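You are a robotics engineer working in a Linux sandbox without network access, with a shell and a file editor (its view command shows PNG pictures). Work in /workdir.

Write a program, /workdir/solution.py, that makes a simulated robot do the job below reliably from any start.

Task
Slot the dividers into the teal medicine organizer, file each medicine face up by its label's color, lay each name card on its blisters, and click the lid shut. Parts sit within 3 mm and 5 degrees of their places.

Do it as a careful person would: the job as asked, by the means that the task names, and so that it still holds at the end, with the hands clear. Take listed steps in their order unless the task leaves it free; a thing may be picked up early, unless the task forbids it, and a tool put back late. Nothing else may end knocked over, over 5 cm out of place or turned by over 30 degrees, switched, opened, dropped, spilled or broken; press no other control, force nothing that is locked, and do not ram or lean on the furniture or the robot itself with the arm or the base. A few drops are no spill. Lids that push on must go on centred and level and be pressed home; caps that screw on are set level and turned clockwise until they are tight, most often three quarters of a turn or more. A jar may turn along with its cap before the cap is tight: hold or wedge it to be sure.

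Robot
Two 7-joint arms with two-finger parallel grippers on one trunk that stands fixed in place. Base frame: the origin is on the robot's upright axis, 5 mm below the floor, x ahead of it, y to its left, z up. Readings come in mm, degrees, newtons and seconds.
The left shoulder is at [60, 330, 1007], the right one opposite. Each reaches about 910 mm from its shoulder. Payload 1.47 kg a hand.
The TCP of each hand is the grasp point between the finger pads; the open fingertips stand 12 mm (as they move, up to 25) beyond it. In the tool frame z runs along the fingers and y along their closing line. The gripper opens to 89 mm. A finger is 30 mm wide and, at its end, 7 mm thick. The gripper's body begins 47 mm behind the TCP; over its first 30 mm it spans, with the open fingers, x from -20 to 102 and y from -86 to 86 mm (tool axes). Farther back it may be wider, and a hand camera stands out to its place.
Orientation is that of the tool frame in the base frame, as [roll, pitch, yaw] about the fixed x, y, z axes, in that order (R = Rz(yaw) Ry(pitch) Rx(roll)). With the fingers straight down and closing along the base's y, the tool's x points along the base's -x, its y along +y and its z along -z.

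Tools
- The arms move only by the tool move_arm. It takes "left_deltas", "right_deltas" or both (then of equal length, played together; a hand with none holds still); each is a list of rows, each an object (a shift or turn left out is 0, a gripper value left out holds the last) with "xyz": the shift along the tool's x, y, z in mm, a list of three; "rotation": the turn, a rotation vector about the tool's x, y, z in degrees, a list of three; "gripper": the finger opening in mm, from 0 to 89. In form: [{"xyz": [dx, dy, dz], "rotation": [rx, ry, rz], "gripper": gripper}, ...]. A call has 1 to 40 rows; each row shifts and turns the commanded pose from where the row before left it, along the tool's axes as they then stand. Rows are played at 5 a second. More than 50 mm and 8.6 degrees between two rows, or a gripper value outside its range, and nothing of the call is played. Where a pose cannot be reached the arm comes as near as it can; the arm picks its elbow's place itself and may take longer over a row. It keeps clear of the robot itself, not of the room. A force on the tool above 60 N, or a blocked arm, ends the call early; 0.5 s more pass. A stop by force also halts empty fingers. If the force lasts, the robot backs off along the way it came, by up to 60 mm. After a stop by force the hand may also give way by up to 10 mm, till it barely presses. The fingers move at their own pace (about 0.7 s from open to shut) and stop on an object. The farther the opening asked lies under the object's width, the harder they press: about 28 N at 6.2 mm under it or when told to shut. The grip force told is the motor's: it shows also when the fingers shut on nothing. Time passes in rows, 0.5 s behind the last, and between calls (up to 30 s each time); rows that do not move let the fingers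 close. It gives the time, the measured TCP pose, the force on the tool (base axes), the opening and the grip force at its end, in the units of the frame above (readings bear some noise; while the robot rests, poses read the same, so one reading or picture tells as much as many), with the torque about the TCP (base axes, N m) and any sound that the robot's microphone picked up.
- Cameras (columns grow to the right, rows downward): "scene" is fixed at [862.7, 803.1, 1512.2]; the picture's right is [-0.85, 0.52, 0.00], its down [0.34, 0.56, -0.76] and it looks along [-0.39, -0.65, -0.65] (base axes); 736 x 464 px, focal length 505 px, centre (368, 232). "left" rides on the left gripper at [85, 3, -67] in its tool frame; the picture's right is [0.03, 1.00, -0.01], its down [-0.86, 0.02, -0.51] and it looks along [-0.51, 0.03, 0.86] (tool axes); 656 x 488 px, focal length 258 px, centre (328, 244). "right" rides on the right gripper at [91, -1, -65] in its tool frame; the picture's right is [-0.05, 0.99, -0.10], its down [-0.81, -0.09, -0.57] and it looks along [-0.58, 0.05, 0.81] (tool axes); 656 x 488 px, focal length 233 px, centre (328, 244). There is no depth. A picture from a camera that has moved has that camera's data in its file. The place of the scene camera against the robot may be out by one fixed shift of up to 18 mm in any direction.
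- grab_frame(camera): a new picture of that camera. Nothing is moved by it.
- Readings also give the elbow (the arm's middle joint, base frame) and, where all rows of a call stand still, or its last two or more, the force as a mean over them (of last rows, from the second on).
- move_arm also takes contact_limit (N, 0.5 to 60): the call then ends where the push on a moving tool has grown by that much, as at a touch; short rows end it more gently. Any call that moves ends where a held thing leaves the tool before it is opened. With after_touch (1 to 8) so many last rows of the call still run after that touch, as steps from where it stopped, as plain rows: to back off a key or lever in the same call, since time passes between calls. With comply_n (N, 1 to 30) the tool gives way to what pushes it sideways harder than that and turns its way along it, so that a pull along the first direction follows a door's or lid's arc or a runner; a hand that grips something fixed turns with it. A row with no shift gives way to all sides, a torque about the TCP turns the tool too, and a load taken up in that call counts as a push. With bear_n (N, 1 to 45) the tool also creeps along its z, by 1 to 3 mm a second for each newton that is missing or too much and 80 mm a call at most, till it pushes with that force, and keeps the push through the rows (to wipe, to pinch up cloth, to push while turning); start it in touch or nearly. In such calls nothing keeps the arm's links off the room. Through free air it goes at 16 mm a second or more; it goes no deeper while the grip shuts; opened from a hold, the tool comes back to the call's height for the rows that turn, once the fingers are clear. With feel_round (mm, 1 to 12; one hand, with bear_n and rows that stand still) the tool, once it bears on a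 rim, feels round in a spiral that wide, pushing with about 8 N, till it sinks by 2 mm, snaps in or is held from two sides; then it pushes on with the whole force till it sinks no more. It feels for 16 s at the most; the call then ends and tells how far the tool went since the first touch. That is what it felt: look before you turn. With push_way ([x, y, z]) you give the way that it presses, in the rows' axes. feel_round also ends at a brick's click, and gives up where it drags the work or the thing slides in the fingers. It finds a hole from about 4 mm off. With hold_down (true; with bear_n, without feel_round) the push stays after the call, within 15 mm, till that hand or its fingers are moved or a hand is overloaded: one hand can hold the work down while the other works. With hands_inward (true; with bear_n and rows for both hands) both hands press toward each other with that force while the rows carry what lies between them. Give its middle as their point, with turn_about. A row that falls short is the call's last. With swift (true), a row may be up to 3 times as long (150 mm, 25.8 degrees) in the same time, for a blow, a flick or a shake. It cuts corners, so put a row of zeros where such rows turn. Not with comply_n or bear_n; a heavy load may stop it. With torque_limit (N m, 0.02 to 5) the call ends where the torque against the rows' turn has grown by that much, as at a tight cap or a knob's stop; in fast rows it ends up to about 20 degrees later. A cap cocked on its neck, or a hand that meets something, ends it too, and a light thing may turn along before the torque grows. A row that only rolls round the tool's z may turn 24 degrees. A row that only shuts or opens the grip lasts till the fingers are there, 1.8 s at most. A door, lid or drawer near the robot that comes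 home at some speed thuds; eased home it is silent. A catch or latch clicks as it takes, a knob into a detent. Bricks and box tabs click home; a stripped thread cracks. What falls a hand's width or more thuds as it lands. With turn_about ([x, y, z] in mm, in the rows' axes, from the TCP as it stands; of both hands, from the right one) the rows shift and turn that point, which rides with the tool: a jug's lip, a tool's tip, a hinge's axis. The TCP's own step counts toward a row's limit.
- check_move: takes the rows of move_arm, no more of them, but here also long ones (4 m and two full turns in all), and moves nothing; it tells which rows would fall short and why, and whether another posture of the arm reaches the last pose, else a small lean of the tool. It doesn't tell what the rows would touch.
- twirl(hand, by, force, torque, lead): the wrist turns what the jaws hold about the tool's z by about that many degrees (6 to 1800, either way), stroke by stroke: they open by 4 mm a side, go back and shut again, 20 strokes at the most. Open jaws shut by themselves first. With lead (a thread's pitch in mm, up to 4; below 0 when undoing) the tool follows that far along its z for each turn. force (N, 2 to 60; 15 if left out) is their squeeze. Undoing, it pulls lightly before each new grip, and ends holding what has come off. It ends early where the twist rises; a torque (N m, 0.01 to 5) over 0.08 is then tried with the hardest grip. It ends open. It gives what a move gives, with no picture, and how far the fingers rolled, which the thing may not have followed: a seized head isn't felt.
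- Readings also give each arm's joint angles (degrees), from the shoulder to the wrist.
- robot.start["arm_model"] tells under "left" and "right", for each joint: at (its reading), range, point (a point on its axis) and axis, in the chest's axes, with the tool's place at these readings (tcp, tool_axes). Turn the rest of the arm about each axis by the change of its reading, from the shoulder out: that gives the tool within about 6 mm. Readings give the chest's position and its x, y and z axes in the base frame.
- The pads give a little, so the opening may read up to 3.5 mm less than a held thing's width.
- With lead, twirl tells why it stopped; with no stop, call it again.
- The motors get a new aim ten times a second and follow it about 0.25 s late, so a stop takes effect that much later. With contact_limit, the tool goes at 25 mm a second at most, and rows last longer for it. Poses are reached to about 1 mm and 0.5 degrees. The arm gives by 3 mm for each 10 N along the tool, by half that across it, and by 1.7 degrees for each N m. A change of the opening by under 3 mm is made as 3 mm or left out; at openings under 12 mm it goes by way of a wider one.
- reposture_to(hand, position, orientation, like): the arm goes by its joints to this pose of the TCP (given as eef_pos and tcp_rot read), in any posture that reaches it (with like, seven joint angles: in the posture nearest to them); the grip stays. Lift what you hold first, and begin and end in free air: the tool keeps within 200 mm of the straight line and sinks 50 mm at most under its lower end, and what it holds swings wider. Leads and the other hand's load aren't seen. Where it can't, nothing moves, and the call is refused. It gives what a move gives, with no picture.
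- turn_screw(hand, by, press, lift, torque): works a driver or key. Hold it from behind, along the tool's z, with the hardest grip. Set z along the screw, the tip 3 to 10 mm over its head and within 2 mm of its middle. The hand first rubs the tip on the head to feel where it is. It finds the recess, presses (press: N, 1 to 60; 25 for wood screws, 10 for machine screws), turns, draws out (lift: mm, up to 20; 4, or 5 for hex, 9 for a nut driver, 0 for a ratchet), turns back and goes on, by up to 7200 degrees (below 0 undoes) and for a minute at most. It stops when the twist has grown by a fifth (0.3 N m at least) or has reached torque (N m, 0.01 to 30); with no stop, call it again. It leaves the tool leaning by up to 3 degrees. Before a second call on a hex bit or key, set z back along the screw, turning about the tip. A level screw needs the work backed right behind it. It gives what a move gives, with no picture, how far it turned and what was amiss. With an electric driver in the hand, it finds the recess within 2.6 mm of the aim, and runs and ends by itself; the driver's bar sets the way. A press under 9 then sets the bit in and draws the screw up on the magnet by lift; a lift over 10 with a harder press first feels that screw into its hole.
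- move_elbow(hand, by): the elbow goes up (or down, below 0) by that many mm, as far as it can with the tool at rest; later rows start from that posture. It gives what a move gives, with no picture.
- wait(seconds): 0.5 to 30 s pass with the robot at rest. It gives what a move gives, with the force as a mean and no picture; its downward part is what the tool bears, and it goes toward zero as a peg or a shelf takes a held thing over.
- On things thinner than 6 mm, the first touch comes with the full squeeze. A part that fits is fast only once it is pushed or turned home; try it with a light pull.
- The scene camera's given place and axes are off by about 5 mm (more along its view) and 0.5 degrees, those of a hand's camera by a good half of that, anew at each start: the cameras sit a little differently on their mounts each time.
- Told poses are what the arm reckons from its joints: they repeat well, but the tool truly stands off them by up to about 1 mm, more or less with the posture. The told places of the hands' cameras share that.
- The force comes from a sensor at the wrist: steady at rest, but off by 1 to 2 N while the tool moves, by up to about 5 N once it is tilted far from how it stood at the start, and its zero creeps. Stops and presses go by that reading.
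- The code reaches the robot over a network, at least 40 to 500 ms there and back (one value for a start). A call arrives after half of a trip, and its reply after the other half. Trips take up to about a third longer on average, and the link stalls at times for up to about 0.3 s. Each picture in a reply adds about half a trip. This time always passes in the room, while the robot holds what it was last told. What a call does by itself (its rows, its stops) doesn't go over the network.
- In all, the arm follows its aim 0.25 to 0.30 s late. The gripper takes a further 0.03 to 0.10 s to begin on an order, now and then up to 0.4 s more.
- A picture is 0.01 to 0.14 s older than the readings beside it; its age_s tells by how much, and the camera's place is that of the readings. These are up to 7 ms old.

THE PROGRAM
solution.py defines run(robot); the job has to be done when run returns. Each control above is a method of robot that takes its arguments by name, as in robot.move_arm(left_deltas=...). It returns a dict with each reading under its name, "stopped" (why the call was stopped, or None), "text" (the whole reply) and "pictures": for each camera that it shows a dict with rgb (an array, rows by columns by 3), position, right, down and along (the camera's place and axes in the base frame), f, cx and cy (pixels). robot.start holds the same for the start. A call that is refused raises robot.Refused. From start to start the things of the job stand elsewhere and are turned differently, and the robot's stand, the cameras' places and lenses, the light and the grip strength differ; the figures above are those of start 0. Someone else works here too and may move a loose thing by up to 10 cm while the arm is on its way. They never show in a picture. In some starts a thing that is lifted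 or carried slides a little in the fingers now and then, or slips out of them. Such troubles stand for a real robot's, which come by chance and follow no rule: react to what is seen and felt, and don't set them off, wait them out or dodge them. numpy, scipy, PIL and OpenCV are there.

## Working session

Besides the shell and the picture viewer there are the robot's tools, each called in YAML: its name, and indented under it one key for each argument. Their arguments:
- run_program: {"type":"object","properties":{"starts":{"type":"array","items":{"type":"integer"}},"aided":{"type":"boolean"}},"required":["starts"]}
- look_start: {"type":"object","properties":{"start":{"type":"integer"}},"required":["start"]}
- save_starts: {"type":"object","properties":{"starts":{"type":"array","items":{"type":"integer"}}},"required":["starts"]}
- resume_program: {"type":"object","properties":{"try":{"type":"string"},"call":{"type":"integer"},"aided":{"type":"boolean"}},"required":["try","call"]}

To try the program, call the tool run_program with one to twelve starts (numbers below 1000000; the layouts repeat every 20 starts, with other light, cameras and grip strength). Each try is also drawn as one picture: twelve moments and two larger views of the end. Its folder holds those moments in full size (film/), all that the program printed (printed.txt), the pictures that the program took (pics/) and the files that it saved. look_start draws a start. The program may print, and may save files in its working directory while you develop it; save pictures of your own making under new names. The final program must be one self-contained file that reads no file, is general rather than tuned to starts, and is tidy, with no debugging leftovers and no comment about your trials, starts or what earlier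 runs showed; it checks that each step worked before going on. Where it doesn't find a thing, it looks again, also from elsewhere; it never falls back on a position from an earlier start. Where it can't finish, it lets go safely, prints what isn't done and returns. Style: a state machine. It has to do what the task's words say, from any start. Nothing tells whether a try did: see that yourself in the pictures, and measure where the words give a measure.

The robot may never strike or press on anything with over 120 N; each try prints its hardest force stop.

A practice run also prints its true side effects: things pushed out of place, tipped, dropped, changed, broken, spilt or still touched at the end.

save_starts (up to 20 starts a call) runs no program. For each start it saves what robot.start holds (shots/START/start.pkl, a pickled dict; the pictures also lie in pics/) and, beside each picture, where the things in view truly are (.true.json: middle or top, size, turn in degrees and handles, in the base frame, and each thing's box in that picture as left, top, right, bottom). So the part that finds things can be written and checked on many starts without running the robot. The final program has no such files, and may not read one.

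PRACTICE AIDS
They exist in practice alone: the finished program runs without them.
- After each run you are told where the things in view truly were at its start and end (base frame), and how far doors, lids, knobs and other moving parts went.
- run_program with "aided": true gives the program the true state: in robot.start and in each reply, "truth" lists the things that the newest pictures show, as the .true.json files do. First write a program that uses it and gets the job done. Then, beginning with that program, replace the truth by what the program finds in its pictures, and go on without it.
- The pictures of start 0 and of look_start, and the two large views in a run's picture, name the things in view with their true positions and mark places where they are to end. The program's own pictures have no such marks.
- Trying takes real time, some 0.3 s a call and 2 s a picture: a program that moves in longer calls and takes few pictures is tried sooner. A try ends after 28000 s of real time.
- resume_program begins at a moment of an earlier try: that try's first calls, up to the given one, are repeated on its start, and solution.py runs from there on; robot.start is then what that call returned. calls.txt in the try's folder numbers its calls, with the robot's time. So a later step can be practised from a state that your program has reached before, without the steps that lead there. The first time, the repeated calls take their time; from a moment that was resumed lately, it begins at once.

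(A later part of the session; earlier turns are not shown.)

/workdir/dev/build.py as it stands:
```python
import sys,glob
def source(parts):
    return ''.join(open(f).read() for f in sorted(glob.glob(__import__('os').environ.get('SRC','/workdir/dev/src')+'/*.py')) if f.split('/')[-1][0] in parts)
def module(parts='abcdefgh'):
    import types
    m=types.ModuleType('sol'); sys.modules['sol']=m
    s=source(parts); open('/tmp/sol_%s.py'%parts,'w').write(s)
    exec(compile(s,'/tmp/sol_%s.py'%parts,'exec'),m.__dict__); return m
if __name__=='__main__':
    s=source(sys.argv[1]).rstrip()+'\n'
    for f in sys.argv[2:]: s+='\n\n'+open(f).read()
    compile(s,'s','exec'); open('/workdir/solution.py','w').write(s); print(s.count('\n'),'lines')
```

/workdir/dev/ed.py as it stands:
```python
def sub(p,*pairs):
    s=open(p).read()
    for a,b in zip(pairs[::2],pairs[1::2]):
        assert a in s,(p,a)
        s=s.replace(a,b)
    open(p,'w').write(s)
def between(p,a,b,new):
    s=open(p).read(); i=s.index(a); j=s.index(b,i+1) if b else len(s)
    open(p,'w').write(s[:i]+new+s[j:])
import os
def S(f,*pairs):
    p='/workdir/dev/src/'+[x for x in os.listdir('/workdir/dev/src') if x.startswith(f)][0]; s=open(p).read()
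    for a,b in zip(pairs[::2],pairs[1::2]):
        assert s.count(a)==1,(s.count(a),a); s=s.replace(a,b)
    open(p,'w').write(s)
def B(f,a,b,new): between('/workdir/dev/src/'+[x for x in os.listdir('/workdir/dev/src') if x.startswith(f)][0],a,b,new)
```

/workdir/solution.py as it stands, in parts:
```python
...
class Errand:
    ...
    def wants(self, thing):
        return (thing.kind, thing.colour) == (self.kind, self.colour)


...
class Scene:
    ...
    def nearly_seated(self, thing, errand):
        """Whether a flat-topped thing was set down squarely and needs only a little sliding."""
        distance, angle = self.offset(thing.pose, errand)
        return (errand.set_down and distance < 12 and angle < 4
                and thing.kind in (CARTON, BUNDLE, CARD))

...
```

```bash
cd /workdir && python3 dev/build.py abcdefgh && python3 dev/lint.py | grep -v "unused local"; awk 'length>100{print FILENAME": "FNR": "$0}' dev/src/*.py; grep -n "def accept" -A 17 solution.py; grep -n "def choose" -A 36 solution.py
```

```text
2203 lines
unknown attrs ['x', 'start', 'move_arm', 'Refused', 'reposture_to', 'grab_frame', 'value']
unused attrs []
long lines 1 max 101
dev/src/h_job.py: 242:             for other in self.scene.errands:    # tries spent on this thing do not count for its like
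1843:    def accept(self, thing, errand):
1844-        """Ticks an errand off if its thing was set down by hand and sits in its place."""
1845-        distance, angle = self.scene.offset(thing.pose, errand)
1846-        allowance = 1 + 0.2 * max(0, errand.checks - 1)
1847-        if (errand.set_down and errand.wants(thing)
1848-                and distance < 1.8 * allowance and angle < 3.5 * allowance):
1849-            errand.done = True
1850-            self.scene.things.remove(thing)
1851-            for other in self.scene.errands:    # tries spent on this thing do not count for its like
1852-                other.tries *= other is errand or not other.wants(thing)
1853-            if distance > 3 or angle > 5:
1854-                print(f"The {errand} stays {distance:.1f} mm and {angle:.0f} degrees "
1855-                      "off its place.")
1856-        return errand.done
1857-
1858-    # ---- gripping
1859-
1860-    def reach_in(self, grip, tool):
1973:    def choose(self):
1974-        """Picks the next errand of the stage in hand; what lies astray comes first."""
1975-        scene = self.scene
1976-        for errand in scene.errands:
1977-            any(errand.done or self.accept(thing, errand) for thing in list(scene.things))
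1978-        if any(errand.stage < scene.stage for errand in self.doubted):
1979-            return State.INSPECT
1980-        pending = [e for e in scene.errands if not e.done]
1981-        waiting = [e for e in pending if e.stage == scene.stage and e.tries < self.MAX_TRIES]
1982-        if not waiting:
1983-            return State.RETIRE if pending else State.SWING_LID
1984-        pairs = [(errand, thing) for errand in waiting[:1 if waiting[0].kind is DIVIDER else None]
1985-                 for thing in scene.things if errand.wants(thing)]
1986-        pairs = [pair for pair in pairs if scene.contains(pair[1].pose)] or pairs
1987-        for self.errand, self.thing in pairs:
1988-            if scene.nearly_seated(self.thing, self.errand) and self.errand.tries % 4:
1989-                self.errand.tries += 1
1990-                return State.DRAG
1991-        options = [(plan, errand, thing) for errand, thing in pairs
1992-                   if (plan := plan_errand(self.arms, thing, errand, scene))]
1993-        if options:
1994-            self.plan, self.errand, self.thing = min(options, key=lambda option: (
1995-                not scene.astray(option[2]),
1996-                option[0].cost + 20 * (option[0].grips[0].arm is not self.arm)))
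1997-            self.errand.tries += 1
1998-            awkward = self.plan.cost > 115 and scene.slides(self.thing)
1999-            return State.DRAG if awkward and self.errand.tries % 3 else State.APPROACH
2000-        waiting[0].tries += 3
2001-        for self.errand, self.thing in pairs:
2002-            if scene.slides(self.thing):
2003-                return State.DRAG
2004-        print(f"choose: no {waiting[0]} is seen where a hand can take it")
2005-        return State.SEARCH
2006-
2007-    # ---- states: filing one thing
2008-
2009-    def drag(self):
```

```bash
cd /workdir/dev && python3 - <<'EOF'
from ed import *
S('h_',"""            for other in self.scene.errands:    # tries spent on this thing do not count for its like
                other.tries *= other is errand or not other.wants(thing)
""","""            for other in self.scene.errands:
                if other is not errand and other.wants(thing):
                    other.tries = 0     # they may have gone on this very thing
""",
"""            if scene.nearly_seated(self.thing, self.errand) and self.errand.tries % 4:
""","""            if (scene.nearly_seated(self.thing, self.errand)
                    and (self.errand.checks < 3 or self.errand.tries % 3)):
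""")
EOF
cd ..; python3 dev/build.py abcdefgh && python3 dev/lint.py | grep -v "unused local"; cp solution.py tmp/solution_039.py; rm -rf tmp/src_039; cp -r dev/src tmp/src_039; cat dev/endchk.py; head -3 tmp/end033.txt
```

```text
2205 lines
unknown attrs ['x', 'start', 'move_arm', 'Refused', 'reposture_to', 'grab_frame', 'value']
unused attrs []
long lines 0 max 100
"""stdin lines: start: box x y yaw ; then x y [yaw] for 4 dividers, carton, tub, pot, blue, card, green, card, pink, card"""
import sys, numpy as np
names=['d']*4+['carton','tub','pot','blue','bcard','green','gcard','pink','pcard']
seat={'carton':(36.7,75.4),'tub':(36.7,0),'pot':(36.7,-75.4),'blue':(-36.7,75.4),'bcard':(-36.7,75.4),'green':(-36.7,0),'gcard':(-36.7,0),'pink':(-36.7,-75.4),'pcard':(-36.7,-75.4)}
allv={}
for ln in sys.stdin:
    if not ln.strip(): continue
    s,r=ln.split(':'); P=[[float(x) for x in p.split()] for p in r.split(';')]
    bx,by,yaw=P[0]; 
    # best rigid fit of yaw within the rounding, by the dividers
    def loc(p,yaw):
        a=np.radians(yaw+90); d=np.array(p[:2])-(bx,by); return np.array([d@(np.cos(a),np.sin(a))-0.5,d@(-np.sin(a),np.cos(a))])
    out=[]
    for n,p in zip(names,P[1:]):
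        if not p: continue
        q=loc(p,yaw); t=seat.get(n) or (36.7*np.sign(q[0]),37.7*np.sign(q[1])); e=q-t
        allv.setdefault(n,[]).append(e)
        out.append((np.hypot(*e),n,e,abs((p[2]-yaw+45)%90-45) if len(p)>2 else 0))
    out.sort(key=lambda o:-o[0]); print(s,*('%s %.1f (%.1f %.1f)'%(o[1],o[0],*o[2]) for o in out[:3]),'yaw',max(o[3] for o in out))
if len(sys.argv)>1:
    for n,v in allv.items(): print(n,np.round(np.mean(v,0),2),np.round(np.std(v,0),2))
712: 563 77 -83;532 34 97;522 109 97;605 44 -83;596 118 -83;591 156 -83;601 80;610 6;518 147 97;517 148 -83;527 72 -83;526 72 -83;536 -2 -83;536 -3 -83
713: 538 92 -87;504 53 92;501 128 93;577 56 92;574 131 93;573 168 -88;575 94;578 19;499 166 -87;498 165 -87;502 91 -88;503 89 -87;505 16 -87;506 14 -87
714: 526 133 -84;559 173 96;494 91 96;567 99 95;486 167 96;554 212 96;562 137;571 62;483 204 -84;480 204 -84;490 130 95;489 129 -84;;497 54 -85
```

run_program:
  starts: [800,801,802,803,804,805,806,807,808,809,810,811]

```text
start 800: the program ran to its end; ended at 533 s after 315 calls; force stops 0; side effects: none; picture: runs/039_start800/film.png
truly, at the start (base frame, mm): teal medicine organizer middle [544.0, 198.0, 846.0], turned -99.0 degrees; white divider middle [505.0, 38.0, 843.0], turned 126.0 degrees; white divider middle [534.0, -9.0, 848.0], turned 126.0 degrees; white divider middle [553.0, -35.0, 848.0], turned 126.0 degrees; white divider middle [571.0, -61.0, 848.0], turned 126.0 degrees; cold and cough carton middle [491.0, 491.0, 837.0], turned 44.0 degrees; antacid tub middle [550.0, 478.0, 841.0], turned -92.0 degrees; lip gel pot middle [611.0, 391.0, 837.0], turned -134.0 degrees; blue blister bundle middle [461.0, 562.0, 836.0], turned 87.0 degrees;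 cramp relief card middle [665.0, -131.0, 841.0], turned -92.0 degrees; green blister bundle middle [556.0, 554.0, 836.0], turned -50.0 degrees; gas relief card middle [672.0, 27.0, 841.0], turned -92.0 degrees; pink blister bundle middle [499.0, 379.0, 836.0], turned 179.0 degrees; allergy relief card middle [669.0, -52.0, 841.0], turned -92.0 degrees; divider holder middle [543.0, -22.0, 833.0], turned -54.0 degrees; teal medicine organizer lid middle [664.0, 179.0, 936.0], turned to 122.0 degrees (shut 0.0, open 122.0)
truly, at the end (base frame, mm): teal medicine organizer middle [548.0, 200.0, 846.0], turned -100.0 degrees; white divider middle [591.0, 230.0, 847.0], turned 80.0 degrees; white divider middle [579.0, 156.0, 847.0], turned 80.0 degrees; white divider middle [518.0, 243.0, 847.0], turned -100.0 degrees; white divider middle [506.0, 169.0, 847.0], turned -100.0 degrees; cold and cough carton middle [597.0, 266.0, 841.0], turned 80.0 degrees; antacid tub middle [585.0, 194.0, 845.0], turned -97.0 degrees; lip gel pot middle [572.0, 119.0, 841.0], turned -140.0 degrees; cramp relief card middle [525.0, 280.0, 851.0], turned -100.0 degrees; green blister bundle middle [512.0, 206.0, 840.0], turned -100.0 degrees; gas relief card middle [513.0, 205.0, 851.0], turned -100.0 degrees; pink blister bundle middle [500.0, 130.0, 840.0], turned -100.0 degrees; allergy relief card middle [500.0, 130.0, 851.0], turned -100.0 degrees
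truly, parts that move: teal medicine organizer lid turns from 0 (shut) to 122 (open) degrees: 122 at the start, -0 to 122 on the way, -0 at the end; scale tare button slides from 0 (shut) to 2 (open) mm: -0 at the start, -0 to -0 on the way, -0 at the end; left drawer slides from 0 (shut) to 340 (open) mm: 0 at the start, 0 to 0 on the way, 0 at the end; print key slides from 0 (shut) to 2 (open) mm: -0 at the start, -0 to -0 on the way, -0 at the end; next name key slides from 0 (shut) to 2 (open) mm: -0 at the start, -0 to -0 on the way, -0 at the end; thermometer key slides from 0 (shut) to 1 (open) mm: -0 at the start, -0 to -0 on the way, -0 at the end
The organizer is filled and shut.

start 801: the program ran to its end; ended at 502 s after 303 calls; force stops 0; side effects: none; picture: runs/039_start801/film.png
truly, at the start (base frame, mm): teal medicine organizer middle [537.0, 139.0, 850.0], turned -90.0 degrees; white divider middle [496.0, -84.0, 852.0], turned 93.0 degrees; white divider middle [498.0, -116.0, 852.0], turned 93.0 degrees; white divider middle [499.0, -148.0, 852.0], turned 93.0 degrees; white divider middle [501.0, -180.0, 852.0], turned 93.0 degrees; cold and cough carton middle [600.0, 419.0, 841.0], turned 138.0 degrees; antacid tub middle [446.0, 296.0, 845.0], turned -154.0 degrees; lip gel pot middle [495.0, 454.0, 841.0], turned 22.0 degrees; blue blister bundle middle [546.0, 498.0, 839.0], turned -180.0 degrees; cramp relief card middle [615.0, -231.0, 844.0], turned -102.0 degrees; green blister bundle middle [436.0, 406.0, 839.0], turned -87.0 degrees; gas relief card middle [650.0, -62.0, 844.0], turned -102.0 degrees; pink blister bundle middle [590.0, 348.0, 839.0], turned -177.0 degrees; allergy relief card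 middle [633.0, -146.0, 844.0], turned -102.0 degrees; divider holder middle [498.0, -132.0, 836.0], turned -87.0 degrees; teal medicine organizer lid middle [658.0, 140.0, 940.0], turned to 122.0 degrees (shut 0.0, open 122.0)
truly, at the end (base frame, mm): teal medicine organizer middle [538.0, 140.0, 850.0], turned -90.0 degrees; white divider middle [576.0, 103.0, 851.0], turned 90.0 degrees; white divider middle [501.0, 103.0, 851.0], turned 90.0 degrees; white divider middle [501.0, 178.0, 851.0], turned 90.0 degrees; white divider middle [575.0, 178.0, 851.0], turned 90.0 degrees; cold and cough carton middle [576.0, 216.0, 845.0], turned 90.0 degrees; antacid tub middle [575.0, 140.0, 849.0], turned -162.0 degrees; lip gel pot middle [576.0, 66.0, 845.0], turned 11.0 degrees; blue blister bundle middle [501.0, 215.0, 843.0], turned 90.0 degrees; cramp relief card middle [500.0, 216.0, 855.0], turned -90.0 degrees; green blister bundle middle [502.0, 140.0, 843.0], turned -90.0 degrees; gas relief card middle [502.0, 141.0, 855.0], turned -90.0 degrees; pink blister bundle middle [502.0, 66.0, 843.0], turned -90.0 degrees; allergy relief card middle [502.0, 65.0, 855.0], turned -90.0 degrees; sponge middle [669.0, 576.0, 845.0]
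truly, parts that move: teal medicine organizer lid turns from 0 (shut) to 122 (open) degrees: 122 at the start, -0 to 122 on the way, -0 at the end; scale tare button slides from 0 (shut) to 2 (open) mm: -0 at the start, -0 to -0 on the way, -0 at the end; thermometer key slides from 0 (shut) to 2 (open) mm: -0 at the start, -0 to -0 on the way, -0 at the end; print key slides from 0 (shut) to 2 (open) mm: -0 at the start, -0 to -0 on the way, -0 at the end
The organizer is filled and shut.

start 802: the program ran to its end; ended at 589 s after 324 calls; force stops 0; side effects: none; picture: runs/039_start802/film.png
truly, at the start (base frame, mm): teal medicine organizer middle [475.0, 122.0, 842.0], turned -83.0 degrees; white divider middle [462.0, -45.0, 844.0], turned 89.0 degrees; white divider middle [461.0, -77.0, 844.0], turned 89.0 degrees; white divider middle [461.0, -109.0, 844.0], turned 89.0 degrees; white divider middle [464.0, -163.0, 839.0], turned 93.0 degrees; cold and cough carton middle [594.0, 310.0, 833.0], turned -50.0 degrees; antacid tub middle [524.0, 379.0, 837.0], turned -127.0 degrees; lip gel pot middle [431.0, 325.0, 833.0], turned -109.0 degrees; blue blister bundle middle [449.0, 452.0, 831.0], turned -35.0 degrees; cramp relief card middle [601.0, -146.0, 835.0], turned -90.0 degrees; green blister bundle middle [654.0, 490.0, 831.0], turned 179.0 degrees; gas relief card middle [601.0, 13.0, 835.0], turned -90.0 degrees; pink blister bundle middle [509.0, 286.0, 831.0], turned 46.0 degrees; allergy relief card middle [601.0, -66.0, 835.0], turned -90.0 degrees; divider holder middle [461.0, -93.0, 828.0], turned -91.0 degrees; teal medicine organizer lid middle [595.0, 137.0, 932.0], turned to 122.0 degrees (shut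 0.0, open 122.0)
truly, at the end (base frame, mm): teal medicine organizer middle [477.0, 121.0, 842.0], turned -83.0 degrees; white divider middle [445.0, 80.0, 843.0], turned 96.0 degrees; white divider middle [518.0, 88.0, 843.0], turned 96.0 degrees; white divider middle [510.0, 163.0, 843.0], turned 96.0 degrees; white divider middle [436.0, 154.0, 843.0], turned 96.0 degrees; cold and cough carton middle [505.0, 201.0, 837.0], turned -83.0 degrees; antacid tub middle [514.0, 125.0, 841.0], turned -120.0 degrees; lip gel pot middle [522.0, 52.0, 837.0], turned -97.0 degrees; blue blister bundle middle [433.0, 191.0, 835.0], turned -83.0 degrees; cramp relief card middle [432.0, 191.0, 847.0], turned -84.0 degrees; green blister bundle middle [440.0, 117.0, 835.0], turned 97.0 degrees; gas relief card middle [441.0, 117.0, 847.0], turned -83.0 degrees; pink blister bundle middle [449.0, 43.0, 835.0], turned 97.0 degrees; allergy relief card middle [449.0, 43.0, 847.0], turned -84.0 degrees; softgel blister middle [573.0, -505.0, 824.0], turned -98.0 degrees; softgel blister middle [638.0, -458.0, 824.0], turned -93.0 degrees
truly, parts that move: teal medicine organizer lid turns from 0 (shut) to 122 (open) degrees: 122 at the start, -0 to 122 on the way, -0 at the end; scale tare button slides from 0 (shut) to 2 (open) mm: -0 at the start, -0 to -0 on the way, -0 at the end; thermometer key slides from 0 (shut) to 1 (open) mm: -0 at the start, -0 to -0 on the way, -0 at the end; print key slides from 0 (shut) to 2 (open) mm: -0 at the start, -0 to -0 on the way, -0 at the end; next name key slides from 0 (shut) to 2 (open) mm: -0 at the start, -0 to -0 on the way, -0 at the end; printer power key slides from 0 (shut) to 2 (open) mm: -0 at the start, -0 to -0 on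 the way, -0 at the end; left drawer slides from 0 (shut) to 340 (open) mm: 0 at the start, 0 to 0 on the way, 0 at the end
check: the yellow pot is off its place
check: the green name card is off its place
The organizer is filled and shut.

start 803: the program ran to its end; ended at 691 s after 341 calls; force stops 0; side effects: none; picture: runs/039_start803/film.png
truly, at the start (base frame, mm): teal medicine organizer middle [493.0, 166.0, 837.0], turned -80.0 degrees; white divider middle [440.0, -35.0, 839.0], turned 88.0 degrees; white divider middle [439.0, -67.0, 839.0], turned 88.0 degrees; white divider middle [437.0, -98.0, 839.0], turned 88.0 degrees; white divider middle [436.0, -130.0, 839.0], turned 88.0 degrees; cold and cough carton middle [569.0, 515.0, 828.0], turned -24.0 degrees; antacid tub middle [398.0, 364.0, 832.0], turned 107.0 degrees; lip gel pot middle [486.0, 353.0, 828.0], turned 97.0 degrees; blue blister bundle middle [354.0, 464.0, 827.0], turned 91.0 degrees; cramp relief card middle [605.0, -210.0, 831.0], turned -62.0 degrees; green blister bundle middle [413.0, 502.0, 827.0], turned 74.0 degrees; gas relief card middle [524.0, -59.0, 831.0], turned -62.0 degrees; pink blister bundle middle [443.0, 419.0, 827.0], turned 22.0 degrees; allergy relief card middle [564.0, -134.0, 831.0], turned -62.0 degrees; teal medicine organizer lid middle [612.0, 188.0, 928.0], turned to 122.0 degrees (shut 0.0, open 122.0); divider holder middle [438.0, -82.0, 824.0], turned -92.0 degrees
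truly, at the end (base frame, mm): teal medicine organizer middle [494.0, 167.0, 837.0], turned -80.0 degrees; white divider middle [524.0, 211.0, 838.0], turned 100.0 degrees; white divider middle [465.0, 124.0, 838.0], turned 100.0 degrees; white divider middle [451.0, 197.0, 838.0], turned 100.0 degrees; white divider middle [538.0, 137.0, 838.0], turned 100.0 degrees; cold and cough carton middle [517.0, 247.0, 832.0], turned -79.0 degrees; antacid tub middle [530.0, 174.0, 836.0], turned 107.0 degrees; lip gel pot middle [543.0, 100.0, 832.0], turned 92.0 degrees; blue blister bundle middle [445.0, 234.0, 831.0], turned 101.0 degrees; cramp relief card middle [445.0, 234.0, 842.0], turned -80.0 degrees; green blister bundle middle [459.0, 161.0, 831.0], turned 101.0 degrees; gas relief card middle [458.0, 160.0, 842.0], turned -80.0 degrees; pink blister bundle middle [472.0, 86.0, 831.0], turned 101.0 degrees; allergy relief card middle [472.0, 86.0, 842.0], turned -79.0 degrees; sponge middle [644.0, 591.0, 833.0]
truly, parts that move: teal medicine organizer lid turns from 0 (shut) to 122 (open) degrees: 122 at the start, -0 to 122 on the way, -0 at the end; scale tare button slides from 0 (shut) to 2 (open) mm: -0 at the start, -0 to -0 on the way, -0 at the end; print key slides from 0 (shut) to 2 (open) mm: -0 at the start, -0 to -0 on the way, -0 at the end; printer power key slides from 0 (shut) to 2 (open) mm: -0 at the start, -0 to -0 on the way, -0 at the end; next name key slides from 0 (shut) to 2 (open) mm: -0 at the start, -0 to -0 on the way, -0 at the end; left drawer slides from 0 (shut) to 340 (open) mm: 0 at the start, 0 to 0 on the way, 0 at the end; thermometer key slides from 0 (shut) to 2 (open) mm: -0 at the start, -0 to -0 on the way, -0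 at the end
grasp: the white divider slipped out of the fingers
The organizer is filled and shut.

start 804: the program ran to its end; ended at 1070 s after 449 calls; force stops 0; side effects: none; picture: runs/039_start804/film.png
truly, at the start (base frame, mm): teal medicine organizer middle [419.0, 71.0, 847.0], turned -91.0 degrees; white divider middle [368.0, -128.0, 844.0], turned 93.0 degrees; white divider middle [352.0, -179.0, 849.0], turned 96.0 degrees; white divider middle [356.0, -211.0, 849.0], turned 96.0 degrees; white divider middle [359.0, -243.0, 849.0], turned 96.0 degrees; cold and cough carton middle [566.0, 210.0, 838.0], turned -94.0 degrees; antacid tub middle [505.0, 416.0, 842.0], turned 99.0 degrees; lip gel pot middle [382.0, 253.0, 838.0], turned -84.0 degrees; blue blister bundle middle [437.0, 320.0, 837.0], turned 35.0 degrees; cramp relief card middle [446.0, -271.0, 841.0], turned -101.0 degrees; green blister bundle middle [533.0, 302.0, 837.0], turned -11.0 degrees; gas relief card middle [478.0, -104.0, 841.0], turned -101.0 degrees; pink blister bundle middle [443.0, 237.0, 837.0], turned -144.0 degrees; allergy relief card middle [462.0, -188.0, 841.0], turned -101.0 degrees; teal medicine organizer lid middle [539.0, 68.0, 938.0], turned to 122.0 degrees (shut 0.0, open 122.0); tumbler middle [617.0, 128.0, 871.0], turned -44.0 degrees
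truly, at the end (base frame, mm): teal medicine organizer middle [422.0, 71.0, 847.0], turned -91.0 degrees; white divider middle [460.0, 108.0, 848.0], turned 90.0 degrees; white divider middle [459.0, 33.0, 848.0], turned -91.0 degrees; white divider middle [386.0, 34.0, 848.0], turned 89.0 degrees; white divider middle [387.0, 109.0, 848.0], turned 89.0 degrees; cold and cough carton middle [461.0, 147.0, 842.0], turned -91.0 degrees; antacid tub middle [460.0, 71.0, 846.0], turned 97.0 degrees; lip gel pot middle [459.0, -5.0, 843.0], turned -59.0 degrees; blue blister bundle middle [387.0, 147.0, 841.0], turned 89.0 degrees; cramp relief card middle [386.0, 147.0, 852.0], turned -91.0 degrees; green blister bundle middle [386.0, 71.0, 841.0], turned -91.0 degrees; gas relief card middle [385.0, 72.0, 852.0], turned -91.0 degrees; pink blister bundle middle [385.0, -5.0, 841.0], turned -91.0 degrees; allergy relief card middle [383.0, -4.0, 852.0], turned -91.0 degrees; softgel blister middle [499.0, -567.0, 830.0], turned -20.0 degrees; digital thermometer middle [508.0, -391.0, 832.0], turned -59.0 degrees
truly, parts that move: teal medicine organizer lid turns from 0 (shut) to 122 (open) degrees: 122 at the start, -0 to 122 on the way, -0 at the end; scale tare button slides from 0 (shut) to 2 (open) mm: -0 at the start, -0 to -0 on the way, -0 at the end; next name key slides from 0 (shut) to 2 (open) mm: -0 at the start, -0 to -0 on the way, -0 at the end; printer power key slides from 0 (shut) to 2 (open) mm: -0 at the start, -0 to -0 on the way, -0 at the end; thermometer key slides from 0 (shut) to 1 (open) mm: -0 at the start, -0 to -0 on the way, -0 at the end; print key slides from 0 (shut) to 2 (open) mm: -0 at the start, -0 to -0 on the way, -0 at the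 end
check: the pink blister bundle is off its place
approach: the red carton is not where it was
grasp: the hand met something on its way to the red carton
grasp: the hand met something on its way to the red carton
The organizer is filled and shut.

start 805: the program ran to its end; ended at 630 s after 344 calls; force stops 0; side effects: none; picture: runs/039_start805/film.png
truly, at the start (base frame, mm): teal medicine organizer middle [508.0, 175.0, 842.0], turned -82.0 degrees; white divider middle [478.0, -54.0, 844.0], turned 94.0 degrees; white divider middle [480.0, -86.0, 844.0], turned 94.0 degrees; white divider middle [482.0, -118.0, 844.0], turned 94.0 degrees; white divider middle [484.0, -149.0, 844.0], turned 94.0 degrees; cold and cough carton middle [438.0, 459.0, 833.0], turned -49.0 degrees; antacid tub middle [533.0, 367.0, 837.0], turned 176.0 degrees; lip gel pot middle [372.0, 505.0, 833.0], turned -2.0 degrees; blue blister bundle middle [403.0, 330.0, 832.0], turned -157.0 degrees; cramp relief card middle [624.0, -126.0, 837.0], turned -95.0 degrees; green blister bundle middle [378.0, 404.0, 832.0], turned -145.0 degrees; gas relief card middle [638.0, 28.0, 837.0], turned -95.0 degrees; pink blister bundle middle [561.0, 585.0, 832.0], turned 152.0 degrees; allergy relief card middle [631.0, -49.0, 837.0], turned -95.0 degrees; divider holder middle [481.0, -102.0, 829.0], turned -86.0 degrees; card rest middle [631.0, -49.0, 829.0], turned -95.0 degrees
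truly, at the end (base frame, mm): teal medicine organizer middle [508.0, 174.0, 842.0], turned -82.0 degrees; white divider middle [540.0, 216.0, 843.0], turned 98.0 degrees; white divider middle [551.0, 142.0, 843.0], turned 98.0 degrees; white divider middle [477.0, 132.0, 843.0], turned 98.0 degrees; white divider middle [467.0, 206.0, 843.0], turned 98.0 degrees; cold and cough carton middle [534.0, 254.0, 837.0], turned -82.0 degrees; antacid tub middle [545.0, 179.0, 841.0], turned 178.0 degrees; lip gel pot middle [556.0, 104.0, 837.0], turned -21.0 degrees; blue blister bundle middle [461.0, 243.0, 836.0], turned -82.0 degrees; cramp relief card middle [461.0, 243.0, 847.0], turned -82.0 degrees; green blister bundle middle [472.0, 170.0, 836.0], turned -82.0 degrees; gas relief card middle [472.0, 169.0, 847.0], turned -82.0 degrees; pink blister bundle middle [482.0, 95.0, 836.0], turned 98.0 degrees; allergy relief card middle [483.0, 94.0, 847.0], turned -82.0 degrees; sponge middle [646.0, 668.0, 838.0]
truly, parts that move: teal medicine organizer lid turns from 0 (shut) to 122 (open) degrees: 122 at the start, -0 to 122 on the way, -0 at the end; scale tare button slides from 0 (shut) to 2 (open) mm: -0 at the start, -0 to -0 on the way, -0 at the end; thermometer key slides from 0 (shut) to 1 (open) mm: -0 at the start, -0 to -0 on the way, -0 at the end; print key slides from 0 (shut) to 2 (open) mm: -0 at the start, -0 to -0 on the way, -0 at the end
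grasp: the fingers missed the yellow pot
The organizer is filled and shut.

start 806: the program ran to its end; ended at 656 s after 325 calls; force stops 0; side effects: none; picture: runs/039_start806/film.png
truly, at the start (base frame, mm): teal medicine organizer middle [554.0, 30.0, 843.0], turned -100.0 degrees; white divider middle [487.0, -170.0, 845.0], turned 88.0 degrees; white divider middle [486.0, -202.0, 845.0], turned 88.0 degrees; white divider middle [485.0, -234.0, 845.0], turned 88.0 degrees; white divider middle [484.0, -266.0, 845.0], turned 88.0 degrees; cold and cough carton middle [572.0, 197.0, 834.0], turned 70.0 degrees; antacid tub middle [713.0, 251.0, 838.0], turned 80.0 degrees; lip gel pot middle [650.0, 194.0, 834.0], turned 10.0 degrees; blue blister bundle middle [529.0, 330.0, 833.0], turned -127.0 degrees; cramp relief card middle [574.0, -330.0, 838.0], turned -103.0 degrees; green blister bundle middle [633.0, 415.0, 833.0], turned -158.0 degrees; gas relief card middle [608.0, -181.0, 838.0], turned -103.0 degrees; pink blister bundle middle [648.0, 275.0, 833.0], turned -34.0 degrees; allergy relief card middle [591.0, -256.0, 838.0], turned -103.0 degrees; divider holder middle [486.0, -218.0, 830.0], turned -92.0 degrees; card rest middle [591.0, -256.0, 830.0], turned -103.0 degrees
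truly, at the end (base frame, mm): teal medicine organizer middle [552.0, 28.0, 843.0], turned -100.0 degrees; white divider middle [595.0, 59.0, 844.0], turned -100.0 degrees; white divider middle [583.0, -15.0, 844.0], turned -99.0 degrees; white divider middle [523.0, 71.0, 844.0], turned 80.0 degrees; white divider middle [511.0, -3.0, 844.0], turned 80.0 degrees; cold and cough carton middle [601.0, 95.0, 838.0], turned 80.0 degrees; antacid tub middle [589.0, 23.0, 842.0], turned 81.0 degrees; lip gel pot middle [577.0, -53.0, 838.0], turned 0.0 degrees; blue blister bundle middle [530.0, 109.0, 837.0], turned -99.0 degrees; cramp relief card middle [529.0, 109.0, 848.0], turned -100.0 degrees; green blister bundle middle [518.0, 35.0, 837.0], turned -100.0 degrees; gas relief card middle [516.0, 34.0, 848.0], turned -100.0 degrees; pink blister bundle middle [505.0, -41.0, 837.0], turned -99.0 degrees; allergy relief card middle [504.0, -40.0, 848.0], turned -100.0 degrees; divider holder middle [486.0, -220.0, 830.0], turned -92.0 degrees
truly, parts that move: teal medicine organizer lid turns from 0 (shut) to 122 (open) degrees: 122 at the start, -0 to 122 on the way, -0 at the end; scale tare button slides from 0 (shut) to 2 (open) mm: -0 at the start, -0 to -0 on the way, -0 at the end; printer power key slides from 0 (shut) to 2 (open) mm: -0 at the start, -0 to -0 on the way, -0 at the end; next name key slides from 0 (shut) to 2 (open) mm: -0 at the start, -0 to -0 on the way, -0 at the end
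check: the yellow pot is off its place
The organizer is filled and shut.

start 807: the program ran to its end; ended at 499 s after 303 calls; force stops 0; side effects: none; picture: runs/039_start807/film.png
truly, at the start (base frame, mm): teal medicine organizer middle [371.0, -79.0, 840.0], turned -99.0 degrees; white divider middle [308.0, -257.0, 837.0], turned 99.0 degrees; white divider middle [331.0, -307.0, 842.0], turned 98.0 degrees; white divider middle [335.0, -338.0, 842.0], turned 98.0 degrees; white divider middle [340.0, -370.0, 842.0], turned 98.0 degrees; cold and cough carton middle [470.0, 172.0, 831.0], turned 124.0 degrees; antacid tub middle [522.0, 263.0, 835.0], turned 34.0 degrees; lip gel pot middle [463.0, 70.0, 831.0], turned -166.0 degrees; blue blister bundle middle [395.0, 158.0, 830.0], turned 138.0 degrees; cramp relief card middle [438.0, -450.0, 835.0], turned -99.0 degrees; green blister bundle middle [394.0, 255.0, 830.0], turned -25.0 degrees; gas relief card middle [465.0, -281.0, 835.0], turned -99.0 degrees; pink blister bundle middle [360.0, 97.0, 830.0], turned -54.0 degrees; allergy relief card middle [451.0, -366.0, 835.0], turned -99.0 degrees; teal medicine organizer lid middle [491.0, -97.0, 931.0], turned to 122.0 degrees (shut 0.0, open 122.0); tumbler middle [609.0, 18.0, 868.0], turned -89.0 degrees
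truly, at the end (base frame, mm): teal medicine organizer middle [374.0, -80.0, 840.0], turned -99.0 degrees; white divider middle [417.0, -49.0, 841.0], turned -99.0 degrees; white divider middle [404.0, -123.0, 841.0], turned -99.0 degrees; white divider middle [344.0, -37.0, 841.0], turned 81.0 degrees; white divider middle [332.0, -112.0, 841.0], turned 81.0 degrees; cold and cough carton middle [423.0, -12.0, 835.0], turned 82.0 degrees; antacid tub middle [410.0, -86.0, 839.0], turned 34.0 degrees; lip gel pot middle [398.0, -161.0, 836.0], turned 146.0 degrees; blue blister bundle middle [349.0, 0.0, 834.0], turned 81.0 degrees; cramp relief card middle [350.0, 0.0, 845.0], turned -99.0 degrees; green blister bundle middle [338.0, -74.0, 834.0], turned -99.0 degrees; gas relief card middle [337.0, -75.0, 845.0], turned -99.0 degrees; pink blister bundle middle [326.0, -149.0, 834.0], turned -99.0 degrees; allergy relief card middle [326.0, -148.0, 845.0], turned -99.0 degrees; digital thermometer middle [486.0, -514.0, 825.0], turned -99.0 degrees; thermometer key middle [494.0, -468.0, 831.0], slid to -0.0 (shut 0.0, open 2.0)
truly, parts that move: teal medicine organizer lid turns from 0 (shut) to 122 (open) degrees: 122 at the start, -0 to 122 on the way, -0 at the end; printer power key slides from 0 (shut) to 2 (open) mm: -0 at the start, -0 to -0 on the way, -0 at the end; scale tare button slides from 0 (shut) to 2 (open) mm: -0 at the start, -0 to -0 on the way, -0 at the end; thermometer key slides from 0 (shut) to 2 (open) mm: -0 at the start, -0 to -0 on the way, -0 at the end; next name key slides from 0 (shut) to 2 (open) mm: -0 at the start, -0 to -0 on the way, -0 at the end; left drawer slides from 0 (shut) to 340 (open) mm: 0 at the start, 0 to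 0 on the way, 0 at the end; print key slides from 0 (shut) to 2 (open) mm: -0 at the start, -0 to -0 on the way, -0 at the end
The organizer is filled and shut.

start 808: the program ran to its end; ended at 579 s after 341 calls; force stops 0; side effects: none; picture: runs/039_start808/film.png
truly, at the start (base frame, mm): teal medicine organizer middle [475.0, 32.0, 845.0], turned -87.0 degrees; white divider middle [402.0, -124.0, 847.0], turned 95.0 degrees; white divider middle [405.0, -155.0, 847.0], turned 95.0 degrees; white divider middle [407.0, -187.0, 847.0], turned 95.0 degrees; white divider middle [404.0, -237.0, 842.0], turned 94.0 degrees; cold and cough carton middle [444.0, 213.0, 836.0], turned -169.0 degrees; antacid tub middle [374.0, 282.0, 840.0], turned 11.0 degrees; lip gel pot middle [530.0, 372.0, 836.0], turned 127.0 degrees; blue blister bundle middle [470.0, 322.0, 834.0], turned -76.0 degrees; cramp relief card middle [555.0, -295.0, 839.0], turned -85.0 degrees; green blister bundle middle [547.0, 205.0, 834.0], turned 146.0 degrees; gas relief card middle [539.0, -124.0, 839.0], turned -85.0 degrees; pink blister bundle middle [397.0, 386.0, 834.0], turned 164.0 degrees; allergy relief card middle [547.0, -209.0, 839.0], turned -85.0 degrees; divider holder middle [406.0, -171.0, 831.0], turned -85.0 degrees; teal medicine organizer lid middle [595.0, 37.0, 935.0], turned to 122.0 degrees (shut 0.0, open 122.0)
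truly, at the end (base frame, mm): teal medicine organizer middle [477.0, 34.0, 845.0], turned -86.0 degrees; white divider middle [443.0, -6.0, 846.0], turned 94.0 degrees; white divider middle [438.0, 69.0, 846.0], turned 94.0 degrees; white divider middle [517.0, -1.0, 846.0], turned -86.0 degrees; white divider middle [512.0, 74.0, 846.0], turned -86.0 degrees; cold and cough carton middle [510.0, 110.0, 840.0], turned -86.0 degrees; antacid tub middle [515.0, 36.0, 844.0], turned 16.0 degrees; lip gel pot middle [520.0, -40.0, 840.0], turned 138.0 degrees; blue blister bundle middle [437.0, 107.0, 838.0], turned -87.0 degrees; cramp relief card middle [437.0, 107.0, 850.0], turned -86.0 degrees; green blister bundle middle [441.0, 32.0, 838.0], turned 94.0 degrees; gas relief card middle [442.0, 31.0, 850.0], turned -86.0 degrees; pink blister bundle middle [446.0, -43.0, 838.0], turned 94.0 degrees; allergy relief card middle [446.0, -44.0, 850.0], turned -86.0 degrees; softgel blister middle [629.0, -577.0, 827.0], turned -53.0 degrees
truly, parts that move: teal medicine organizer lid turns from 0 (shut) to 122 (open) degrees: 122 at the start, -0 to 122 on the way, -0 at the end; scale tare button slides from 0 (shut) to 2 (open) mm: -0 at the start, -0 to -0 on the way, -0 at the end; print key slides from 0 (shut) to 2 (open) mm: -0 at the start, -0 to -0 on the way, -0 at the end; next name key slides from 0 (shut) to 2 (open) mm: -0 at the start, -0 to -0 on the way, -0 at the end; printer power key slides from 0 (shut) to 2 (open) mm: -0 at the start, -0 to -0 on the way, -0 at the end
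grasp: the yellow pot slipped out of the fingers
The organizer is filled and shut.

start 809: the program ran to its end; ended at 745 s after 353 calls; force stops 0; side effects: none; picture: runs/039_start809/film.png
truly, at the start (base frame, mm): teal medicine organizer middle [430.0, -10.0, 844.0], turned -87.0 degrees; white divider middle [384.0, -173.0, 846.0], turned 98.0 degrees; white divider middle [389.0, -205.0, 846.0], turned 98.0 degrees; white divider middle [394.0, -236.0, 846.0], turned 98.0 degrees; white divider middle [398.0, -268.0, 846.0], turned 98.0 degrees; cold and cough carton middle [477.0, 166.0, 835.0], turned -10.0 degrees; antacid tub middle [376.0, 196.0, 839.0], turned -144.0 degrees; lip gel pot middle [362.0, 307.0, 835.0], turned -78.0 degrees; blue blister bundle middle [551.0, 356.0, 834.0], turned 73.0 degrees; cramp relief card middle [529.0, -345.0, 838.0], turned -85.0 degrees; green blister bundle middle [376.0, 373.0, 834.0], turned -109.0 degrees; gas relief card middle [516.0, -192.0, 838.0], turned -85.0 degrees; pink blister bundle middle [474.0, 242.0, 834.0], turned 90.0 degrees; allergy relief card middle [523.0, -268.0, 838.0], turned -85.0 degrees; divider holder middle [391.0, -220.0, 831.0], turned -82.0 degrees; teal medicine organizer lid middle [551.0, -5.0, 934.0], turned to 122.0 degrees (shut 0.0, open 122.0)
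truly, at the end (base frame, mm): teal medicine organizer middle [437.0, -8.0, 844.0], turned -86.0 degrees; white divider middle [403.0, -48.0, 845.0], turned 93.0 degrees; white divider middle [398.0, 27.0, 845.0], turned 94.0 degrees; white divider middle [476.0, -43.0, 845.0], turned -86.0 degrees; white divider middle [472.0, 32.0, 845.0], turned -86.0 degrees; cold and cough carton middle [470.0, 69.0, 839.0], turned -86.0 degrees; antacid tub middle [475.0, -6.0, 843.0], turned -137.0 degrees; lip gel pot middle [478.0, -83.0, 839.0], turned -75.0 degrees; blue blister bundle middle [397.0, 65.0, 838.0], turned 94.0 degrees; cramp relief card middle [397.0, 66.0, 849.0], turned -86.0 degrees; green blister bundle middle [399.0, -12.0, 838.0], turned -86.0 degrees; gas relief card middle [401.0, -12.0, 849.0], turned -86.0 degrees; pink blister bundle middle [406.0, -86.0, 838.0], turned 94.0 degrees; allergy relief card middle [406.0, -86.0, 849.0], turned -86.0 degrees; divider holder middle [392.0, -228.0, 831.0], turned -80.0 degrees; sponge middle [643.0, 513.0, 839.0]
truly, parts that move: teal medicine organizer lid turns from 0 (shut) to 122 (open) degrees: 122 at the start, -0 to 122 on the way, -0 at the end; scale tare button slides from 0 (shut) to 2 (open) mm: -0 at the start, -0 to -0 on the way, -0 at the end; print key slides from 0 (shut) to 2 (open) mm: -0 at the start, -0 to -0 on the way, -0 at the end; next name key slides from 0 (shut) to 2 (open) mm: -0 at the start, -0 to -0 on the way, -0 at the end; left drawer slides from 0 (shut) to 340 (open) mm: 0 at the start, 0 to 0 on the way, 0 at the end; printer power key slides from 0 (shut) to 2 (open) mm: -0 at the start, -0 to -0 on the way, -0 at the end
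grasp: the white divider slipped out of the fingers
check: the yellow pot is off its place
check: the green name card is off its place
The organizer is filled and shut.

start 810: the program ran to its end; ended at 656 s after 312 calls; force stops 1, the hardest at 60 N; side effects: none; picture: runs/039_start810/film.png
truly, at the start (base frame, mm): teal medicine organizer middle [436.0, 85.0, 848.0], turned -88.0 degrees; white divider middle [428.0, -101.0, 850.0], turned 65.0 degrees; white divider middle [414.0, -130.0, 850.0], turned 65.0 degrees; white divider middle [401.0, -159.0, 850.0], turned 65.0 degrees; white divider middle [370.0, -207.0, 845.0], turned 61.0 degrees; cold and cough carton middle [557.0, 486.0, 839.0], turned 23.0 degrees; antacid tub middle [436.0, 496.0, 843.0], turned 159.0 degrees; lip gel pot middle [576.0, 247.0, 839.0], turned 157.0 degrees; blue blister bundle middle [440.0, 331.0, 837.0], turned 102.0 degrees; cramp relief card middle [514.0, -281.0, 842.0], turned -86.0 degrees; green blister bundle middle [510.0, 272.0, 837.0], turned -130.0 degrees; gas relief card middle [501.0, -109.0, 842.0], turned -86.0 degrees; pink blister bundle middle [475.0, 448.0, 837.0], turned -117.0 degrees; allergy relief card middle [508.0, -195.0, 842.0], turned -86.0 degrees; divider holder middle [407.0, -144.0, 834.0], turned -115.0 degrees; teal medicine organizer lid middle [557.0, 89.0, 938.0], turned to 122.0 degrees (shut 0.0, open 122.0)
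truly, at the end (base frame, mm): teal medicine organizer middle [443.0, 91.0, 848.0], turned -87.0 degrees; white divider middle [408.0, 52.0, 849.0], turned 93.0 degrees; white divider middle [405.0, 128.0, 849.0], turned 93.0 degrees; white divider middle [482.0, 56.0, 849.0], turned 93.0 degrees; white divider middle [478.0, 131.0, 849.0], turned 93.0 degrees; cold and cough carton middle [475.0, 168.0, 843.0], turned 93.0 degrees; antacid tub middle [480.0, 93.0, 847.0], turned 100.0 degrees; lip gel pot middle [483.0, 18.0, 843.0], turned -136.0 degrees; blue blister bundle middle [403.0, 165.0, 841.0], turned 92.0 degrees; cramp relief card middle [403.0, 165.0, 853.0], turned -87.0 degrees; green blister bundle middle [407.0, 91.0, 841.0], turned -87.0 degrees; gas relief card middle [407.0, 89.0, 853.0], turned -87.0 degrees; pink blister bundle middle [410.0, 14.0, 841.0], turned -87.0 degrees; allergy relief card middle [409.0, 15.0, 853.0], turned -88.0 degrees
truly, parts that move: teal medicine organizer lid turns from 0 (shut) to 122 (open) degrees: 122 at the start, -0 to 122 on the way, -0 at the end; printer power key slides from 0 (shut) to 2 (open) mm: -0 at the start, -0 to -0 on the way, -0 at the end; scale tare button slides from 0 (shut) to 2 (open) mm: -0 at the start, -0 to -0 on the way, -0 at the end; green carton flap turns from 0 (shut) to 95 (open) degrees: 62 at the start, 62 to 62 on the way, 62 at the end; thermometer key slides from 0 (shut) to 2 (open) mm: -0 at the start, -0 to -0 on the way, -0 at the end; print key slides from 0 (shut) to 2 (open) mm: -0 at the start, -0 to -0 on the way, -0 at the end; next name key slides from 0 (shut) to 2 (open) mm: -0 at the start, -0 to -0 on the way, -0 at the end; left drawer slides from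 0 (shut) to 340 (open) mm: 0 at the start, 0 to 0 on the way, 0 at the end
The organizer is filled and shut.

start 811: the program ran to its end; ended at 611 s after 314 calls; force stops 0; side effects: none; picture: runs/039_start811/film.png
truly, at the start (base frame, mm): teal medicine organizer middle [409.0, 19.0, 837.0], turned -93.0 degrees; white divider middle [393.0, -188.0, 839.0], turned 87.0 degrees; white divider middle [391.0, -220.0, 839.0], turned 87.0 degrees; white divider middle [389.0, -252.0, 839.0], turned -93.0 degrees; white divider middle [387.0, -284.0, 839.0], turned 87.0 degrees; cold and cough carton middle [458.0, 300.0, 828.0], turned 159.0 degrees; antacid tub middle [612.0, 329.0, 832.0], turned -177.0 degrees; lip gel pot middle [487.0, 165.0, 828.0], turned -136.0 degrees; blue blister bundle middle [439.0, 227.0, 826.0], turned -17.0 degrees; cramp relief card middle [525.0, -348.0, 831.0], turned -99.0 degrees; green blister bundle middle [450.0, 376.0, 826.0], turned 163.0 degrees; gas relief card middle [552.0, -178.0, 831.0], turned -99.0 degrees; pink blister bundle middle [527.0, 234.0, 826.0], turned -88.0 degrees; allergy relief card middle [538.0, -263.0, 831.0], turned -99.0 degrees; teal medicine organizer lid middle [530.0, 14.0, 927.0], turned to 122.0 degrees (shut 0.0, open 122.0); divider holder middle [390.0, -236.0, 823.0], turned -93.0 degrees
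truly, at the end (base frame, mm): teal medicine organizer middle [412.0, 17.0, 837.0], turned -93.0 degrees; white divider middle [452.0, 53.0, 838.0], turned 87.0 degrees; white divider middle [374.0, -18.0, 838.0], turned 87.0 degrees; white divider middle [378.0, 57.0, 838.0], turned -93.0 degrees; white divider middle [447.0, -23.0, 838.0], turned -93.0 degrees; cold and cough carton middle [454.0, 90.0, 832.0], turned 87.0 degrees; antacid tub middle [449.0, 15.0, 836.0], turned -174.0 degrees; lip gel pot middle [444.0, -60.0, 832.0], turned -21.0 degrees; blue blister bundle middle [379.0, 95.0, 830.0], turned -93.0 degrees; cramp relief card middle [381.0, 95.0, 842.0], turned -93.0 degrees; green blister bundle middle [376.0, 19.0, 830.0], turned 87.0 degrees; gas relief card middle [376.0, 20.0, 842.0], turned -94.0 degrees; pink blister bundle middle [372.0, -56.0, 830.0], turned -93.0 degrees; allergy relief card middle [371.0, -56.0, 842.0], turned -93.0 degrees; digital thermometer middle [572.0, -479.0, 822.0], turned -63.0 degrees; softgel blister middle [565.0, -611.0, 820.0], turned -120.0 degrees
truly, parts that move: teal medicine organizer lid turns from 0 (shut) to 122 (open) degrees: 122 at the start, -0 to 122 on the way, -0 at the end; scale tare button slides from 0 (shut) to 2 (open) mm: -0 at the start, -0 to -0 on the way, -0 at the end; print key slides from 0 (shut) to 2 (open) mm: -0 at the start, -0 to -0 on the way, -0 at the end; next name key slides from 0 (shut) to 2 (open) mm: -0 at the start, -0 to -0 on the way, -0 at the end; thermometer key slides from 0 (shut) to 1 (open) mm: -0 at the start, -0 to -0 on the way, -0 at the end; left drawer slides from 0 (shut) to 340 (open) mm: 0 at the start, 0 to 0 on the way, 0 at the end
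The organizer is filled and shut.
```

```bash
cd /workdir; cat > tmp/end039.txt <<'EOF'
800: 548 200 -100;591 230 80;579 156 80;518 243 -100;506 169 -100;597 266 80;585 194;572 119;;525 280 -100;512 206 -100;513 205 -100;500 130 -100;500 130 -100
801: 538 140 -90;576 103 90;501 103 90;501 178 90;575 178 90;576 216 90;575 140;576 66;501 215 90;500 216 -90;502 140 -90;502 141 -90;502 66 -90;502 65 -90
802: 477 121 -83;445 80 96;518 88 96;510 163 96;436 154 96;505 201 -83;514 125;522 52;433 191 -83;432 191 -84;440 117 97;441 117 -83;449 43 97;449 43 -84
803: 494 167 -80;524 211 100;465 124 100;451 197 100;538 137 100;517 247 -79;530 174;543 100;445 234 101;445 234 -80;459 161 101;458 160 -80;472 86 101;472 86 -79
804: 422 71 -91;460 108 90;459 33 -91;386 34 89;387 109 89;461 147 -91;460 71;459 -5;387 147 89;386 147 -91;386 71 -91;385 72 -91;385 -5 -91;383 -4 -91
805: 508 174 -82;540 216 98;551 142 98;477 132 98;467 206 98;534 254 -82;545 179;556 104;461 243 -82;461 243 -82;472 170 -82;472 169 -82;482 95 98;483 94 -82
806: 552 28 -100;595 59 -100;583 -15 -99;523 71 80;511 -3 80;601 95 80;589 23;577 -53;530 109 -99;529 109 -100;518 35 -100;516 34 -100;505 -41 -99;504 -40 -100
807: 374 -80 -99;417 -49 -99;404 -123 -99;344 -37 81;332 -112 81;423 -12 82;410 -86;398 -161;349 0 81;350 0 -99;338 -74 -99;337 -75 -99;326 -149 -99;326 -148 -99
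808: 477 34 -86;443 -6 94;438 69 94;517 -1 -86;512 74 -86;510 110 -86;515 36;520 -40;437 107 -87;437 107 -86;441 32 94;442 31 -86;446 -43 94;446 -44 -86
809: 437 -8 -86;403 -48 93;398 27 94;476 -43 -86;472 32 -86;470 69 -86;475 -6;478 -83;397 65 94;397 66 -86;399 -12 -86;401 -12 -86;406 -86 94;406 -86 -86
810: 443 91 -87;408 52 93;405 128 93;482 56 93;478 131 93;475 168 93;480 93;483 18;403 165 92;403 165 -87;407 91 -87;407 89 -87;410 14 -87;409 15 -88
811: 412 17 -93;452 53 87;374 -18 87;378 57 -93;447 -23 -93;454 90 87;449 15;444 -60;379 95 -93;381 95 -93;376 19 87;376 20 -94;372 -56 -93;371 -56 -93
EOF
python3 dev/endchk.py < tmp/end039.txt; cmp solution.py tmp/solution_039.py && echo same; ls runs/039_start800 runs/039_start800/film | tr '\n' ' '
```

```text
800 pink 2.2 (1.1 -1.9) pcard 2.2 (1.1 -1.9) carton 1.9 (-0.4 -1.9) yaw 0.0
801 bcard 1.9 (-1.8 0.6) pot 1.6 (0.8 1.4) pink 1.4 (0.2 1.4) yaw 0.0
802 pink 1.8 (-1.1 1.4) pcard 1.8 (-1.1 1.4) pot 1.7 (-0.9 1.4) yaw 1.0
803 d 1.2 (-0.9 -0.7) pot 1.1 (-0.6 0.9) d 1.1 (0.9 0.5) yaw 1.0
804 pcard 1.5 (-1.5 -0.3) carton 1.4 (0.5 1.3) pink 1.3 (0.5 -1.2) yaw 1.0
805 green 1.0 (-0.0 1.0) pink 1.0 (-0.5 0.8) d 0.9 (0.9 0.0) yaw 0.0
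806 pink 2.0 (1.9 -0.7) green 1.8 (1.5 1.0) tub 1.5 (0.1 1.5) yaw 1.0
807 gcard 1.4 (-1.1 -0.8) pot 1.2 (-0.8 -0.8) blue 1.0 (-1.0 -0.3) yaw 1.0
808 carton 2.1 (1.0 -1.9) pot 1.5 (0.5 -1.4) blue 1.4 (1.4 0.2) yaw 1.0
809 pot 2.7 (-1.5 -2.3) green 2.4 (-2.0 -1.3) bcard 1.9 (1.5 1.2) yaw 1.0
810 pcard 2.2 (-1.7 1.3) green 1.9 (0.2 1.9) d 1.3 (0.2 1.2) yaw 1.0
811 bcard 1.5 (1.2 0.9) pot 1.2 (-1.2 0.2) blue 1.1 (-0.8 0.8) yaw 1.0
same
runs/039_start800: calls.txt film film.png pics printed.txt solution.py  runs/039_start800/film: 00_0s.png 01_30s.png 02_48s.png 03_105s.png 04_131s.png 05_161s.png 06_199s.png 07_242s.png 08_303s.png 09_374s.png 10_439s.png 11_533s.png 
```

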